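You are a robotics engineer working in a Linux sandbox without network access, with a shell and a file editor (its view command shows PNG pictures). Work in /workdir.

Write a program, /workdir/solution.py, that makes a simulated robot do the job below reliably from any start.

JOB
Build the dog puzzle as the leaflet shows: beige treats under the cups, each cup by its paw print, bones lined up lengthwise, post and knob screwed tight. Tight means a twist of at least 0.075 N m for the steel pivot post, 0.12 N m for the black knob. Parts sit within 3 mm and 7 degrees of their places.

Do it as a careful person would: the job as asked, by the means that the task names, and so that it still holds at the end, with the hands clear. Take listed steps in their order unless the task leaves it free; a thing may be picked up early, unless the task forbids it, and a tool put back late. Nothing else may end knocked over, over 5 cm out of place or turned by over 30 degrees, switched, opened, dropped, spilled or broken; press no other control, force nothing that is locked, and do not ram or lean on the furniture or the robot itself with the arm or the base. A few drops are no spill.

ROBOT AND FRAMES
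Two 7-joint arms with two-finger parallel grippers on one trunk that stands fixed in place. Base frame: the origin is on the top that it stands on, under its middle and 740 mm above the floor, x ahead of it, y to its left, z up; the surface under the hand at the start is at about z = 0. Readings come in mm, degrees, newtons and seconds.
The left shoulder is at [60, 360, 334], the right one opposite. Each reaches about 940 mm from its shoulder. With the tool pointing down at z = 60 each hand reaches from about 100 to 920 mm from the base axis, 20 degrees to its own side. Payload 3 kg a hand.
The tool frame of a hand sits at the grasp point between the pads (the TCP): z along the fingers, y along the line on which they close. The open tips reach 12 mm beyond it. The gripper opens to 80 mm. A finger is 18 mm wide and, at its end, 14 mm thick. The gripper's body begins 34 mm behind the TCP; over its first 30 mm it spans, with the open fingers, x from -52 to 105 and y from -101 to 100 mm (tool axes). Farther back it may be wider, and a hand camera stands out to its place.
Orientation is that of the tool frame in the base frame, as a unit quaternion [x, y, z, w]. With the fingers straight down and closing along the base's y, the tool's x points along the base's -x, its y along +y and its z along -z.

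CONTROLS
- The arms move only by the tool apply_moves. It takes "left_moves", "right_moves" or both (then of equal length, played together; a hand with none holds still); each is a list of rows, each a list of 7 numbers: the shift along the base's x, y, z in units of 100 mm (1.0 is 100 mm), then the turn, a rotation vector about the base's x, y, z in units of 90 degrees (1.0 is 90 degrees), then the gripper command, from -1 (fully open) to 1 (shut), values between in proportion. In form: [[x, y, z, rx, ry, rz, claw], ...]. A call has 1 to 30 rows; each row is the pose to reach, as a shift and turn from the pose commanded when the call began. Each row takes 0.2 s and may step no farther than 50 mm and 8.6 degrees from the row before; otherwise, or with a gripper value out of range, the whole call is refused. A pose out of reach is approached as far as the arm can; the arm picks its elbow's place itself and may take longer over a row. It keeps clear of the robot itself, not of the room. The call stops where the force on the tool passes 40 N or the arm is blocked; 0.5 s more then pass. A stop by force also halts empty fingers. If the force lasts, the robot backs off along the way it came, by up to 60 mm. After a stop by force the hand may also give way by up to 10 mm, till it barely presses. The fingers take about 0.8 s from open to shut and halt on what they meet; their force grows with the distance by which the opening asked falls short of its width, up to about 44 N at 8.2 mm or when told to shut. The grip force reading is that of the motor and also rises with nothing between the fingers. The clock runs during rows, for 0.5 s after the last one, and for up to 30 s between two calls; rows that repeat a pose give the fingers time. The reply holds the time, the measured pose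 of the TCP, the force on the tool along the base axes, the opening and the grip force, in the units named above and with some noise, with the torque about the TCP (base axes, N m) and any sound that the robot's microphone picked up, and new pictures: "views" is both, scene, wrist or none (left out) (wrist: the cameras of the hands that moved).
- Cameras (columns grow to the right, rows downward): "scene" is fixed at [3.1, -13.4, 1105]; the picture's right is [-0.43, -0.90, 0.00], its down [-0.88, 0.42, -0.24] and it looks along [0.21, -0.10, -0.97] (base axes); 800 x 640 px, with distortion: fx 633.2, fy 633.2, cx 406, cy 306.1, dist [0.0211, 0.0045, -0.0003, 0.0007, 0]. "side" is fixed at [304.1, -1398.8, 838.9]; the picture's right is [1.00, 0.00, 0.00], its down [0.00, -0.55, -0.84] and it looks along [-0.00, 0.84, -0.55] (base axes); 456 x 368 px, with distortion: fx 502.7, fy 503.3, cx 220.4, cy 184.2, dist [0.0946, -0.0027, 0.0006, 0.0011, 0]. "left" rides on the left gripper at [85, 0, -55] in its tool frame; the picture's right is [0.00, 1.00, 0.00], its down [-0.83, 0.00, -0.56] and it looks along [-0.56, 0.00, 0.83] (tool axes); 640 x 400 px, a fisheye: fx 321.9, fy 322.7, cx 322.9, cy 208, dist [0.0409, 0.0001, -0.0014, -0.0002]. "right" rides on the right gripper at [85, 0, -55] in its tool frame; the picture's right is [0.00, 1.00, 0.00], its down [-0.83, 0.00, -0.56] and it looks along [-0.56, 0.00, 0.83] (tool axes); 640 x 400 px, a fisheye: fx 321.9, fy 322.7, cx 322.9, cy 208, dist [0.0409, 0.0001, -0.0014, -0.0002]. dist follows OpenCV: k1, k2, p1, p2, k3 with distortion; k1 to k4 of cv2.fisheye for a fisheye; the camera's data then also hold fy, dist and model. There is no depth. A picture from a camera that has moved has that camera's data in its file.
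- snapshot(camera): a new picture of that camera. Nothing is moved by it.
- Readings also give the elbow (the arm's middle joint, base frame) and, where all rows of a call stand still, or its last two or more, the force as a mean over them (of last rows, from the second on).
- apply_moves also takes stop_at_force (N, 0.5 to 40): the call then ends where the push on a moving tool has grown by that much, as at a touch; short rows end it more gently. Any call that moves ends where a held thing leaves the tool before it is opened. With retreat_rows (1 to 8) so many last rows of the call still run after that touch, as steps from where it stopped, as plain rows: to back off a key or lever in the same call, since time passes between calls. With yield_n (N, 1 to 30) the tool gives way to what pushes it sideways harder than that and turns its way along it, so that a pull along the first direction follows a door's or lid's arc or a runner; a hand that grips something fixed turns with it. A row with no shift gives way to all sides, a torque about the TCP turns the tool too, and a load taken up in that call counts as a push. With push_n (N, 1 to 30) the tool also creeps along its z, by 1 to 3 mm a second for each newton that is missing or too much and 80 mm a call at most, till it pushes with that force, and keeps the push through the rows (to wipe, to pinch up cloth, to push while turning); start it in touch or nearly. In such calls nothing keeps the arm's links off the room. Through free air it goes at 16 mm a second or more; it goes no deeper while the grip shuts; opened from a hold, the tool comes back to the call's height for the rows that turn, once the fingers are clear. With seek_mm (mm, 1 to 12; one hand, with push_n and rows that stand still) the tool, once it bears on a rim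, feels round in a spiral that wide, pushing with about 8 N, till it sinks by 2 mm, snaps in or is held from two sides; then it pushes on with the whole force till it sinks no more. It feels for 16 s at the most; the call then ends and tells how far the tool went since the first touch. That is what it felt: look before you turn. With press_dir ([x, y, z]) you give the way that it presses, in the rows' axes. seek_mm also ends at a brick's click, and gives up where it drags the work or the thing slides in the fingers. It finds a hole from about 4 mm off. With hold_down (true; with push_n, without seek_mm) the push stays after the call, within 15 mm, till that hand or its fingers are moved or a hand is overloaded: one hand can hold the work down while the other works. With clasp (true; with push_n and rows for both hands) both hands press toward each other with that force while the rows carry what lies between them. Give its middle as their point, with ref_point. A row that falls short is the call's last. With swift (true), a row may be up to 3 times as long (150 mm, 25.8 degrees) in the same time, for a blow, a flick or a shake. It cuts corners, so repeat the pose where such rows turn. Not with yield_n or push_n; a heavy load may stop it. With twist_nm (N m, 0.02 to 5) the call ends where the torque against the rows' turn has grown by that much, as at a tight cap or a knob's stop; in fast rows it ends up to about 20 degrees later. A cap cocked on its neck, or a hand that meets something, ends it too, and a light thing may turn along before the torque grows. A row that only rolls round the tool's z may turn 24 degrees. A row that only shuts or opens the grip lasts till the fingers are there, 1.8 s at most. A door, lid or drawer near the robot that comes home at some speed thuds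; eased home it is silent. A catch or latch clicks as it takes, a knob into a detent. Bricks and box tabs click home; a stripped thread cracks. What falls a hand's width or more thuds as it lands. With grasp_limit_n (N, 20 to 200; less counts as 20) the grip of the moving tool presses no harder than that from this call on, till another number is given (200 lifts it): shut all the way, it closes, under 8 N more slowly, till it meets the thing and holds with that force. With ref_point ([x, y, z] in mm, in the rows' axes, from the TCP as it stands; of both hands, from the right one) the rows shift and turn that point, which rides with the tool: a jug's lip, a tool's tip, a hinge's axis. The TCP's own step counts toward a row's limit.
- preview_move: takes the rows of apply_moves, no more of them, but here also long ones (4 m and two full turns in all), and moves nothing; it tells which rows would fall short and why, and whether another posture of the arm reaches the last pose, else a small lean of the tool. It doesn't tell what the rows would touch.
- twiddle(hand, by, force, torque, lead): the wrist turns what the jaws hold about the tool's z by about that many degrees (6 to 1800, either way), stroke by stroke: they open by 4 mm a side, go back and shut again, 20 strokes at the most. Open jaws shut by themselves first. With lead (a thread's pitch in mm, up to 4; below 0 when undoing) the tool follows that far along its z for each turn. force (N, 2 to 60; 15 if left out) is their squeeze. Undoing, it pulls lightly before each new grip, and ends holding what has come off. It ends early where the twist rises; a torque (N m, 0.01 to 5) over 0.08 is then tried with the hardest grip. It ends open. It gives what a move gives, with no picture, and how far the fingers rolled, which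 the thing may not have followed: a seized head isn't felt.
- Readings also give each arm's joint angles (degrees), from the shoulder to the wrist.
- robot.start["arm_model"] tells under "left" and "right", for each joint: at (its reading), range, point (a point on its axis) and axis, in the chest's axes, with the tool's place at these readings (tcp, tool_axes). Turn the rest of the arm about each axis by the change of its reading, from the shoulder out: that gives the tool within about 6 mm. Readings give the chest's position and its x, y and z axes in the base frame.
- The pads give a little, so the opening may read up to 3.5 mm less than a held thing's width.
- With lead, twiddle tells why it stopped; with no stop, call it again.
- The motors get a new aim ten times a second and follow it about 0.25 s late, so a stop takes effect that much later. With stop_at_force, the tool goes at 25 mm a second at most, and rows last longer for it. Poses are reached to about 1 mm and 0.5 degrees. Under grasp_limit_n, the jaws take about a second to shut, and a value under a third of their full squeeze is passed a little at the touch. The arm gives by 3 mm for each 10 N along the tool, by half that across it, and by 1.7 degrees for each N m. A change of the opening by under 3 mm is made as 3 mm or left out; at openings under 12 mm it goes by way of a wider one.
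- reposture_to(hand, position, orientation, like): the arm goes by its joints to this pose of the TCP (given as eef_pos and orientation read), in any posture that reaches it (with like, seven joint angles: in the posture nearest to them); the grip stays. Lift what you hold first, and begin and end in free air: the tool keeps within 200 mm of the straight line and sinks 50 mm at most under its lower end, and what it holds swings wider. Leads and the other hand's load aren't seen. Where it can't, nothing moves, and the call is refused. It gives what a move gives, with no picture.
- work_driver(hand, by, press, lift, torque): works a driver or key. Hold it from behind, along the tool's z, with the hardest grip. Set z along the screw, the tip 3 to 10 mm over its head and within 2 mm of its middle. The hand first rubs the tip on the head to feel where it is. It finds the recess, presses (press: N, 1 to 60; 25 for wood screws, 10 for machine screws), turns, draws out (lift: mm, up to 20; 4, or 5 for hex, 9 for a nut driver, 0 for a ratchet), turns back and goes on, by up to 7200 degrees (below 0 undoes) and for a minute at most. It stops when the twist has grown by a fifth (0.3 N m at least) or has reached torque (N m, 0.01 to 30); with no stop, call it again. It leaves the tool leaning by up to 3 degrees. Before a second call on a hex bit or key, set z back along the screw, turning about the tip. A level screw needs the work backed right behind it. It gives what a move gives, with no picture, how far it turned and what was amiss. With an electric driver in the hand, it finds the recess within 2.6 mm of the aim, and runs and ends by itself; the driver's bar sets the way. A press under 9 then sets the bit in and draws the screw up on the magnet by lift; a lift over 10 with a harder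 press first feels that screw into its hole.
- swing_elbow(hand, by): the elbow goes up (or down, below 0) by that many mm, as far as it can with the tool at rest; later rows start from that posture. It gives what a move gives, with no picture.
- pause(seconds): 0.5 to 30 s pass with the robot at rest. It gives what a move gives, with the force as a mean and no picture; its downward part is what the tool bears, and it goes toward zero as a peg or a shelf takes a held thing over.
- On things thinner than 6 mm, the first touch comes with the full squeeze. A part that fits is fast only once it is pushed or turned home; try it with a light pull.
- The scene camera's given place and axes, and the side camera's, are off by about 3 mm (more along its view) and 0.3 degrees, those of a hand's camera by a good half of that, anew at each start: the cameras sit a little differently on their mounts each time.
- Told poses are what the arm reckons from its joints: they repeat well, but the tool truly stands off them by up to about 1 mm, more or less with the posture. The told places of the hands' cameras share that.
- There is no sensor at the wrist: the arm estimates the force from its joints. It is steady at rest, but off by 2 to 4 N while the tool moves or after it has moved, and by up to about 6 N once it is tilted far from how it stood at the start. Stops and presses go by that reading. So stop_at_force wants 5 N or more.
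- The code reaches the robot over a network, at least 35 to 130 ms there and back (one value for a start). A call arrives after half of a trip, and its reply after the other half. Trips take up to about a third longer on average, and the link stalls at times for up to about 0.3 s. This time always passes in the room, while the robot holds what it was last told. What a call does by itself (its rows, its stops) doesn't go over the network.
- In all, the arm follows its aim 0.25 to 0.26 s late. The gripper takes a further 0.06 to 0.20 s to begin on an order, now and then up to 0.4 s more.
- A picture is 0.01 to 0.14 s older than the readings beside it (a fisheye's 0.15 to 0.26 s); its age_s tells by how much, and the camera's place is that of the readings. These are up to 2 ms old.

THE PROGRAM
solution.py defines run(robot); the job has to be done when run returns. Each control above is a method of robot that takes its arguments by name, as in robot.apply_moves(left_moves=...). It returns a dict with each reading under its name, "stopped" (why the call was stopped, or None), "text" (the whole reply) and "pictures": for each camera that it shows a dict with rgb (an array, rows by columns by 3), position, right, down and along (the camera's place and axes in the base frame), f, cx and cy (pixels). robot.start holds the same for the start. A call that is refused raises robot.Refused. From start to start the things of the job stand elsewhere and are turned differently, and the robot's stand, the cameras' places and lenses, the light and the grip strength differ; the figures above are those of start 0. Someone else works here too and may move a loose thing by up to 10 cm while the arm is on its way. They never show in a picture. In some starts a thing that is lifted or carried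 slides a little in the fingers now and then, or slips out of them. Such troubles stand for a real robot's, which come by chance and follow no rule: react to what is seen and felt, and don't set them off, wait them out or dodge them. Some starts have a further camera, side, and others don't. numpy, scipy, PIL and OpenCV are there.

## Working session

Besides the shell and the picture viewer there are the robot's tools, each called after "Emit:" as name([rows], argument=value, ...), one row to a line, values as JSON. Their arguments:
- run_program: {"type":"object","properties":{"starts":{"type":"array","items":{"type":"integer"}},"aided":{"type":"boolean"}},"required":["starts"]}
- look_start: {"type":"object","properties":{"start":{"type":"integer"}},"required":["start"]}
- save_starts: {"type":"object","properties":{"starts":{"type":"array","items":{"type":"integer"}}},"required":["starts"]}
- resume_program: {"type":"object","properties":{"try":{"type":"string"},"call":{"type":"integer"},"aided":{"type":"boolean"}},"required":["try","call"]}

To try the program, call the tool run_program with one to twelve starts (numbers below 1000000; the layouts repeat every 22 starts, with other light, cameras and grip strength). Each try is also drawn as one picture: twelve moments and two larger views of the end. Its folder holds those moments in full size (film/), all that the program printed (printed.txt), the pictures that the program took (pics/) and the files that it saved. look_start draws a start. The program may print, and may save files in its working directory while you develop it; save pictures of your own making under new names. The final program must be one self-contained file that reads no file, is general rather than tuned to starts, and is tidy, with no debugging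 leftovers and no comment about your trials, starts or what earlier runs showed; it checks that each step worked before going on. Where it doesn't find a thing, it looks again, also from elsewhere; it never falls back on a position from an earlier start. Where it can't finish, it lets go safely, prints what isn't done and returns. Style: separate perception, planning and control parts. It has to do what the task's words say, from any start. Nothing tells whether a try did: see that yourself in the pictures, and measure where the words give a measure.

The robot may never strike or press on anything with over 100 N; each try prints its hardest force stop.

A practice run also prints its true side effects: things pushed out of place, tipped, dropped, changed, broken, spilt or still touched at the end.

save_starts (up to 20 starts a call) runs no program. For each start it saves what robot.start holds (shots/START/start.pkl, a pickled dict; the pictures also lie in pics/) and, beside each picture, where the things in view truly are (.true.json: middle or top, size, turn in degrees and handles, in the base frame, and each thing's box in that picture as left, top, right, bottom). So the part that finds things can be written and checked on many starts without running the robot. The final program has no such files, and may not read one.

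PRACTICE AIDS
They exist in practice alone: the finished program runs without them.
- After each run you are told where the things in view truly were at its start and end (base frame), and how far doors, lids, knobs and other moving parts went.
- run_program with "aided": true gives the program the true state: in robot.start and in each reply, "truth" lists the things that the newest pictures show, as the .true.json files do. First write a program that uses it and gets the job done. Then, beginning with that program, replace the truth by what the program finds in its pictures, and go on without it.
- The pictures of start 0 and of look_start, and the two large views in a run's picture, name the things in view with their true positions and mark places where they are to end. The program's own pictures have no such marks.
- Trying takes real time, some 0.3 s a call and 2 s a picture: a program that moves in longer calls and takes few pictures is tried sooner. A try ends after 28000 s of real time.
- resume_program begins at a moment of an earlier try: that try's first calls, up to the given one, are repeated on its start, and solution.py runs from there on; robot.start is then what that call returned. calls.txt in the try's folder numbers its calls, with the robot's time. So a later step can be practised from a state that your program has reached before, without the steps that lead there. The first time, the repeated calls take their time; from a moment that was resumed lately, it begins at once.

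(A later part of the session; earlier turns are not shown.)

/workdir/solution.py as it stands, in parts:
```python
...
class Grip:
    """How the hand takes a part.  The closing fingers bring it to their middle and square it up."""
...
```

```bash
cd /workdir && cat > dev/short.sh <<'E'
#!/bin/sh
# dev/short.sh RUN PATTERN : short log lines
grep -h "$2" runs/$1*/log.txt | sed 's/Grip(width=//; s/pitch=//; s/offset=//; s/side=//; s/np.float64//g; s/\(\.[0-9]\)[0-9]\{4,\}[e0-9-]*/\1/g; s/) \[[^]]*\]/)/; s/array//g' | cut -c1-${3:-170}
E
chmod +x dev/short.sh; dev/short.sh 057 "SCEN\| plan \|lies\|PRINT\|grip\|bottom\|held\|lower"; sed -i 's/^PLAN = .*/PLAN = [0, 17, 18]/' solution.py
```

```text
#18 t40 SCEN spacer
#18 t40 plan spacer [155.3 102.9 0.0] right 40.62 -90.00 32, 29, 0.0, 0.0, skew=0.0, tip=-74) 45.00 [470.0 14.5 0.0]
#22 t61 bottom [155.1 104.5 0.2] 0.56 1.00 [9.8 -0.1 17.1]
#23 t63 grip 30.60 30.30
#28 t73 held [-0.0 0.3 -0.3] [-0.3 0.0 0.0] 0.79 0.78 30.60
#30 t78 lower True -1.39 [-0.2 -0.5 -1.4] [-0.8 2.5 -0.1]
#35 t87 lies [(32, ([472.,  18.,   0.]), 46, 0.75)]
#35 t87 plan spacer [472.0 18.3 0.0] right 54.28 135.70 (14.0), 0, 0, 0, skew=90, tip=0.0) -0.01 [405.9 -10.5 0.0]
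#39 t101 bottom [473.1 17.9 0.6] 0.81 0.77 [0.2 -0.2 13.5]
#40 t102 grip 14.60 30.10
#42 t105 held [0.3 -1.5 -0.9] [-6.0 -0.2 0.1] 0.50 0.12 14.60
#45 t111 held [-0.1 -0.0 0.3] [0.0 0.1 -0.0] 0.50 0.12 14.60
#47 t116 lower True -0.05 [-0.1 -0.3 -0.1] [-0.2 1.4 0.8]
#52 t125 lies [(32, ([406., -12.,   0.]), 94, 0.48)]
#52 t125 plan spacer [406.3 -12.0 0.0] right 58.69 3.85 (14.0), 0, 0, -4, skew=-90, tip=0.0) -0.00 [445.0 -10.5 0.0]
#56 t138 bottom [405.7 -11.7 0.3] 0.76 0.35 [4.0 -0.1 13.4]
#57 t140 grip 14.60 29.50
#59 t142 held [-0.3 0.0 -0.3] [-0.0 -0.1 0.0] 0.69 0.33 14.60
#61 t144 held [-0.0 -2.9 0.9] [-13.0 -0.2 -0.0] 0.83 0.22 14.60
#63 t150 lower True 0.31 [-0.0 0.3 0.3] [1.1 0.6 1.3]
#66 t153 plan spacer [446.2 -10.6 0.0] right 63.19 88.29 32, 0, (0.0), 0.0, skew=0, tip=-50) -0.00 [470.0 -10.5 0.0]
#70 t167 bottom [446.3 -10.4 -1.0] 0.88 0.92 [-0.4 -0.3 15.3]
#71 t168 grip 30.40 30.00
#73 t171 held [0.4 0.2 0.4] [-0.0 0.5 -0.0] 0.88 0.62 30.40
#76 t176 held [1.1 -0.5 -0.5] [0.2 0.7 0.0] 0.98 0.65 30.40
#78 t181 lower True -0.55 [0.3 0.1 -0.6] [-1.5 0.4 0.7]
#81 t185 plan spacer [468.6 -7.9 0.0] right 1.09 45.00 32, 0, 0.0, 0.0, skew=0.0, tip=0.0) 59.99 direct
#86 t198 bottom [469.0 -7.1 -0.1] 0.92 1.00 [-0.2 0.1 14.7]
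#87 t199 grip 30.80 30.40
#91 t204 held [-0.1 0.2 0.0] [0.1 -0.1 -0.0] 0.82 0.75 30.80
#93 t209 lower True -0.03 [0.7 0.2 -0.0] [1.4 0.8 0.1]
#96 t212 SCEN brown treat
    _forced(self, seat, lambda kind, rough=False: [Grip(kind.grip_width, 29, tip=-74), Grip(kind.grip_width, -45, tip=71)] if rough else _lg(kind))
```

Emit:
run_program(starts=[10], aided=true)

```text
start 10: the program ran to its end; ended at 411 s after 183 calls; force stops 0; side effects: none; picture: runs/058_start10/film.png
truly, at the start (base frame, mm): puzzle board middle [305.0, -10.0, 15.0], turned -90.0 degrees; beige dog treat middle [201.0, 206.0, 8.0], turned -42.0 degrees; red hiding cup middle [332.0, 444.0, 26.0], turned -38.0 degrees; beige dog treat middle [215.0, 321.0, 8.0], turned 99.0 degrees; blue hiding cup middle [88.0, 210.0, 26.0], turned 8.0 degrees; beige dog treat middle [325.0, 244.0, 8.0], turned -16.0 degrees; yellow hiding cup middle [588.0, 141.0, 26.0], turned -73.0 degrees; beige dog treat middle [302.0, 360.0, 8.0], turned -121.0 degrees; green hiding cup middle [402.0, 318.0, 26.0], turned -161.0 degrees; orange treat bone middle [192.0, -226.0, 11.0], turned -175.0 degrees; brown dog treat middle [403.0, 208.0, 8.0], turned 80.0 degrees; brown dog treat middle [330.0, 292.0, 8.0], turned 160.0 degrees; teal treat bone middle [281.0, -347.0, 11.0], turned 166.0 degrees; brown dog treat middle [501.0, 189.0, 8.0], turned 121.0 degrees; brown dog treat middle [576.0, 216.0, 8.0], turned 162.0 degrees; white cover bone middle [440.0, -314.0, 8.0], turned -106.0 degrees
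truly, at the end (base frame, mm): puzzle board middle [305.0, -10.0, 15.0], turned -90.0 degrees; beige dog treat middle [201.0, 206.0, 8.0], turned -42.0 degrees; red hiding cup middle [332.0, 444.0, 26.0], turned -38.0 degrees; beige dog treat middle [215.0, 321.0, 8.0], turned 99.0 degrees; blue hiding cup middle [88.0, 210.0, 26.0], turned 8.0 degrees; beige dog treat middle [454.0, -9.0, 8.0], turned -87.0 degrees; yellow hiding cup middle [588.0, 141.0, 26.0], turned -73.0 degrees; beige dog treat middle [302.0, 360.0, 8.0], turned -121.0 degrees; green hiding cup middle [402.0, 318.0, 26.0], turned -161.0 degrees; orange treat bone middle [192.0, -226.0, 11.0], turned -175.0 degrees; brown dog treat middle [403.0, 208.0, 8.0], turned 80.0 degrees; brown dog treat middle [330.0, 292.0, 8.0], turned 160.0 degrees; teal treat bone middle [281.0, -347.0, 11.0], turned 166.0 degrees; brown dog treat middle [501.0, 189.0, 8.0], turned 121.0 degrees; brown dog treat middle [576.0, 216.0, 8.0], turned 162.0 degrees; white cover bone middle [440.0, -314.0, 8.0], turned -106.0 degrees
cannot topple
```

```bash
cd /workdir && dev/short.sh 058 "SCEN\| plan \|lies\|PRINT\|lower\|held" 150
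```

```text
#18 t40 SCEN beige treat
#18 t40 plan beige treat [323.5 241.1 0.0] right 37.09 -105.00 25, 29, 0.0, 0.0, skew=0.0, tip=-74) 30.00 [445.0 14.6 0.0]
#28 t76 held [-0.5 -0.0 -0.9] [0.2 0.2 -0.0] 0.82 0.78 22.40
#30 t81 lower False 0.01 [0.6 0.2 0.0] [-2.0 2.8 5.0]
#35 t90 lies [(25, ([448.,  17.,   0.]), 30, 0.85)]
#35 t90 plan beige treat [447.9 17.2 0.0] right 61.97 119.64 (14.5), 0, 0, 0, skew=90, tip=0.0) -0.03 [402.3 -10.5 0.0]
#42 t108 held [-1.1 0.1 -0.5] [-0.0 -0.1 -0.2] 0.85 0.49 14.10
#45 t114 held [1.1 0.2 -0.1] [-0.0 0.7 0.2] 0.87 0.48 14.10
#47 t118 lower True 0.05 [-0.4 -0.1 0.0] [0.3 1.6 -1.2]
#52 t126 lies [(25, ([402., -12.,   0.]), 89, 0.43)]
#52 t126 plan beige treat [402.3 -11.6 0.0] right 61.97 -1.17 (14.5), 0, 0, -4, skew=-90, tip=0.0) -0.00 [445.0 -10.4 0.0]
#54 t133 plan beige treat [402.9 -10.6 0.0] right 60.18 -0.63 (14.5), 0, 0, 4, skew=90, tip=0.0) -0.00 [445.0 -10.4 0.0]
#56 t138 plan beige treat [402.7 -11.4 0.0] right 60.93 0.54 (14.5), 0, 0, -4, skew=-90, tip=0.0) -0.00 [445.0 -10.4 0.0]
#63 t154 held [-0.6 -0.0 -0.6] [0.0 -0.2 0.1] 0.89 0.47 14.10
#65 t156 held [-0.0 0.0 0.1] [-0.0 0.1 -0.0] 0.75 0.50 14.10
#67 t161 lower True -0.63 [0.1 0.5 -0.6] [0.2 -0.9 0.7]
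#70 t164 plan beige treat [444.7 -10.2 0.0] right 59.75 88.89 25, 0, (0.25), 0.0, skew=0, tip=-50) 15.00 [445.0 -10.4 0.0]
#77 t181 held [0.2 0.5 -0.8] [-0.1 0.1 -0.1] 0.88 0.62 22.40
#80 t186 held [0.1 -0.7 -0.1] [0.1 0.6 0.2] 0.93 0.66 22.40
#82 t191 lower True 1.10 [-0.0 -0.0 1.1] [1.9 2.1 -1.1]
#85 t195 plan beige treat [452.9 -9.5 0.0] right 1.12 45.00 25, 0, 0.0, 0.0, skew=0.0, tip=0.0) 89.97 direct
#95 t213 held [0.2 -0.1 -0.5] [0.0 0.3 -0.0] 0.86 0.69 22.40
#97 t218 lower True 0.63 [-0.0 -0.1 0.6] [0.9 2.0 -0.4]
#100 t222 SCEN collar
#100 t222 plan collar [452.0 182.8 0.0] right 36.53 135.00 24, 29, 0.0, 0.0, skew=0.0, tip=-74) 45.00 [445.0 64.6 0.0]
#110 t244 held [0.3 0.1 -0.9] [0.2 -0.3 0.0] 0.75 0.76 22.60
#112 t249 lower True 0.46 [-0.1 -0.5 0.5] [-0.4 2.1 0.2]
#117 t259 lies [(24, ([450.,  65.,   0.]), -136, 0.53)]
#117 t259 plan collar [450.4 65.3 0.0] right 62.05 134.17 (14.0), 0, 0, 0, skew=-90, tip=0.0) 179.97 [401.9 -10.5 0.0]
#119 t268 plan collar [451.0 64.9 0.0] right 62.17 134.15 (14.0), 0, 0, 0, skew=90, tip=0.0) -0.03 [401.9 -10.5 0.0]
#126 t287 held [0.1 0.1 -0.6] [-0.0 -0.2 0.0] 0.92 0.25 15.00
#129 t293 held [-0.0 0.1 0.2] [-0.0 0.1 -0.0] 0.69 0.33 15.00
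#131 t298 lower True -0.42 [0.3 0.6 -0.4] [0.1 0.9 -0.7]
#136 t309 lies [(24, ([401., -11.,   0.]), -91, 0.59)]
#136 t309 plan collar [401.2 -11.0 0.0] right 56.67 -1.11 (14.0), 0, 0, 4, skew=90, tip=0.0) -0.00 [445.0 64.6 0.0]
#143 t329 held [0.4 0.1 -0.5] [-0.0 0.1 0.1] 0.83 0.36 15.00
#145 t332 held [0.2 0.2 0.3] [-0.0 0.0 0.0] 0.95 0.40 15.00
#147 t337 lower True -0.26 [0.3 0.4 -0.3] [1.9 0.5 0.8]
#150 t340 plan collar [445.4 64.7 0.0] right 36.00 88.07 24, 16, (0.0), 0.0, skew=0, tip=-66) 45.00 [445.0 64.6 0.0]
#157 t360 held [0.3 0.7 0.2] [-0.1 0.1 0.1] 0.85 0.74 22.60
#160 t366 held [-2.1 -0.8 0.2] [0.2 5.6 -0.1] 0.77 0.76 22.60
#162 t371 lower True 2.29 [-0.2 0.2 2.3] [0.0 2.4 -1.6]
#165 t375 plan collar [446.3 63.2 0.0] right 1.35 45.00 24, 0, 0.0, 0.0, skew=0.0, tip=0.0) 59.97 direct
#175 t395 held [0.9 0.1 -0.3] [-0.0 -0.8 0.0] 0.96 0.74 23.00
#177 t400 lower True -0.32 [0.7 -0.2 -0.3] [-1.1 1.0 -0.6]
#180 t404 SCEN knob
#180 t404 PRINT cannot topple
```

```bash
cd /workdir && cat mk.sh && ./mk.sh && wc -l src/*.py tmp/core.py solution.py dev/harness.py && tail -5 solution.py && ls
```

```text
#!/bin/sh
# ./mk.sh [TRY STEP [LAST_STEP]]  (resume from a checkpoint)
cd /workdir && cat src/a_parts.py src/b_see.py src/c_kin.py src/d_plan.py src/e_control.py src/f_job.py > tmp/core.py && cat tmp/core.py dev/harness.py > solution.py
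if [ -n "$1" ]; then echo "RESUME = ('$1', $2, ${3:-99})" >> solution.py; grep "STEP $2 " runs/$1/log.txt; else echo "RESUME = None" >> solution.py; fi
python3 -c "import solution" && wc -l tmp/core.py
2165 tmp/core.py
   322 src/a_parts.py
   494 src/b_see.py
   182 src/c_kin.py
   442 src/d_plan.py
   203 src/e_control.py
   522 src/f_job.py
  2165 tmp/core.py
  2255 solution.py
    89 dev/harness.py
  6674 total
        note('CRASH', _tb.format_exc()); builtins.print('CRASH', _tb.format_exc()[-400:])
    note('END real', _time.time() - t0, 'cpu', _time.process_time() - c0)
    open('log.txt', 'w').write('\n'.join(_LOG) + '\n'); _pickle.dump(_REC, open('rec.pkl', 'wb')); _pickle.dump(_CHECK, open('check.pkl', 'wb'))

RESUME = None
dev
mk.sh
pics
runs
shots
solution.py
src
start0
tmp
```

```bash
cd /workdir && cat dev/harness.py && grep -n "note(" src/*.py
```

```text
# ---------------- dev harness (not part of the final program) ----------------
import pickle as _pickle, time as _time, traceback as _tb
_LOG = []; _REC = []; _STATE = {'n': 0, 't': 0}
def _fmt(v):
    if isinstance(v, (np.ndarray, list, tuple)):
        try: return '[' + ' '.join(f'{float(x):.1f}' for x in np.ravel(v)) + ']'
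        except Exception: return str(v)
    if isinstance(v, (float, np.floating)): return f'{v:.2f}'
    return str(v)
def note(*a):
    _LOG.append(f"#{_STATE['n']} t{_STATE['t']:.0f} " + ' '.join(_fmt(v) for v in a))
class _Rec:
    def __init__(s, r): s._r = r; s.start = r.start; s.Refused = r.Refused; _REC.append(('start', None, s._slim(r.start)))
    def _slim(s, rep):
        d = dict(rep); d['pictures'] = {c: {k: v for k, v in p.items() if k != 'rgb'} for c, p in (rep.get('pictures') or {}).items()}
        return d
    def __getattr__(s, name):
        f = getattr(s._r, name)
        def g(**kw):
            _STATE['n'] += 1
            try: rep = f(**kw)
            except s.Refused as e:
                _REC.append((name, kw, str(e))); note('REFUSED', name, str(e)[:200]); raise
            _STATE['t'] = rep.get('time_s', _STATE['t']); _REC.append((name, kw, s._slim(rep)))
            if name == 'preview_move' and 'every row' not in rep['text']: note('   pv:', rep['text'][:230])
            if name == 'apply_moves' and rep.get('stopped') and 'stop_at_force' not in kw: note('   stopped:', rep['stopped'])
            if 'left the tool' in str(rep.get('stopped')):
                side = kw.get('hand') or ('left' if 'left_moves' in kw else 'right')
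                note('SLIP', name, side, rep[side + '_eef_pos'], 'from', [r for _, _, r in _REC[:-1] if isinstance(r, dict) and 'time_s' in r and side + '_eef_pos' in r][-1][side + '_eef_pos'], 'w', rep[side + '_gripper_width'])
            for t in rep.get('truth') or []:
                key = (t['name'], tuple(np.round(np.array(t['centre']) / 10)))
                if t.get('tilt', 0) > 12 and key not in _TILTED and t['centre'][2] < 70: _TILTED.add(key); note('TILTED', t['name'], t['centre'], t['tilt'], t['yaw'])
            return rep
        return g
_TILTED = set()
_KINDS = [*LOOSE_KINDS, POST, BOARD, *(k for ks in TOPPLED.values() for k in ks)]
_CHECK = []
def _plain(v):
    if isinstance(v, Part): return ('PART', {k: _plain(x) for k, x in vars(v).items()})
    if isinstance(v, Kind): return ('KIND', _KINDS.index(v))
    if isinstance(v, set): return ('SET', [_plain(x) for x in v])
    if isinstance(v, list): return [_plain(x) for x in v]
    return v.copy() if isinstance(v, np.ndarray) else v
def _rich(v):
    if isinstance(v, tuple) and len(v) == 2 and isinstance(v[0], str):
        if v[0] == 'SET': return {_rich(x) for x in v[1]}
        if v[0] == 'KIND' and isinstance(v[1], str): return next(k for k in _KINDS if k.name == v[1])
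        return _KINDS[v[1]] if v[0] == 'KIND' else Part(**{k: _rich(x) for k, x in v[1].items()})
    return [_rich(x) for x in v] if isinstance(v, list) else v
def _restore(b, c):
    b.world = World(np.eye(4), np.array([(-FAR, -900), (770, c['world'].get('left_edge', 0))]), None); vars(b.world).update({k: _rich(v) for k, v in c['world'].items()}); b.cups = _rich(c['cups']); b.planner = Planner(b.world, b.arms)
    for a, d in zip(b.arms, c['arms']): vars(a).update(d)
_fit = Builder.fit; _STATE['step'] = 0; _STATE['from'] = 0; _STATE['to'] = 99
def _fit_saved(self, seat):
    k = _STATE['step']; _STATE['step'] += 1
    if not _STATE['from'] <= k <= _STATE['to']: return
    _CHECK.append(dict(step=k, call=_STATE['n'], world={a: _plain(v) for a, v in vars(self.world).items()}, cups=_plain(list(self.cups)),
                       arms=[{a: getattr(arm, a) for a in ('aim', 'opening', 'mount', 'cast')} for arm in self.arms], start=_STATE['start']))
    note('STEP', k, seat.kind.name)
    try: return _fit(self, seat)
    except Setback as e:
        if seat.kind.shape not in (TREAT, CUP) or self.load: raise
        note('FAILED', e)
Builder.fit = _fit_saved
def _run(robot):
    _STATE['start'] = _REC[0][2]
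    if RESUME:
        c = [c for c in _pickle.load(open(f'/workdir/runs/{RESUME[0]}/check.pkl', 'rb')) if c['step'] == RESUME[1]][0]
        now = robot.start; robot.start = _STATE['start'] = c['start']; _STATE['from'] = RESUME[1]; _STATE['to'] = (RESUME + (99,))[2]
        _REC[0] = ('start', None, dict(c['start'], pictures=_REC[0][2]['pictures'])); _REC.extend([('skipped', None, {})] * c['call']); _STATE['n'] = c['call']
        def survey(self, attempt):
            self.body.readings = now; _restore(self, c)
            for a in self.arms: note('calib', a.side, a.mount)
        Builder.survey = survey
    _run0(robot)
_run0 = run
def run(robot):
    t0 = _time.time(); c0 = _time.process_time()
    import builtins
    def _print(*a): note('PRINT', *a); builtins.print(*a)
    globals()['print'] = _print
    try: _run(_Rec(robot))
    except Exception:
        note('CRASH', _tb.format_exc()); builtins.print('CRASH', _tb.format_exc()[-400:])
    note('END real', _time.time() - t0, 'cpu', _time.process_time() - c0)
    open('log.txt', 'w').write('\n'.join(_LOG) + '\n'); _pickle.dump(_REC, open('rec.pkl', 'wb')); _pickle.dump(_CHECK, open('check.pkl', 'wb'))

src/e_control.py:191:        note("steer", posture - self.joints, joints[0] - posture)
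src/e_control.py:195:        note("steered", self.joints - posture)
src/f_job.py:117:        note("calib", arm.side, views[0].mount, fit.support, origin(fit.pose), yaw_of(fit.pose))
src/f_job.py:139:        note("base", base.kind.name, origin(fit.pose) - origin(base.pose), yaw_of(fit.pose) - yaw_of(base.pose), fit.support, fit.shown)
src/f_job.py:165:            note("search", spot, bool(enough()))
src/f_job.py:219:            note("plan", expected.kind.name, origin(expected.pose), arm.side, errand.transfer.cost, heading(pick.tool), errand.transfer.grip, pick.posture, heading(errand.transfer.place.tool), "direct" if errand.station is target else origin(errand.station.pose))
src/f_job.py:227:            note("seen", origin(part.pose), part.score, apart(part.pose, expected.pose), part is expected)
src/f_job.py:251:        note("bottom", origin(pose), last.support, last.shown, carry(inverse(arm.pose), origin(pose)))
src/f_job.py:257:        note("grip", arm.width, arm.reading("finger_force"))
src/f_job.py:279:        note("held", origin(change), motion(np.eye(4), change)[1], fit.support, fit.shown, arm.width)
src/f_job.py:310:            note("lower", touched, left, origin(arm.pose) - origin(bottom), arm.reading("wrist_force"))
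src/f_job.py:315:            note("seek", origin(arm.pose) - origin(bottom))
src/f_job.py:352:        note("rake", origin(treat.pose), treat.score, origin(first), origin(tools[-1]), tilt_of(path[0]))
src/f_job.py:386:            note("twiddle", tight, turned, self.body.readings["stopped"], origin(arm.pose), heading(arm.pose), arm.joints)
src/f_job.py:397:        note("rest", seat.kind.name, origin(fit.pose) - origin(pose), yaw_of(fit.pose) - yaw_of(pose), fit.support, fit.shown)
```

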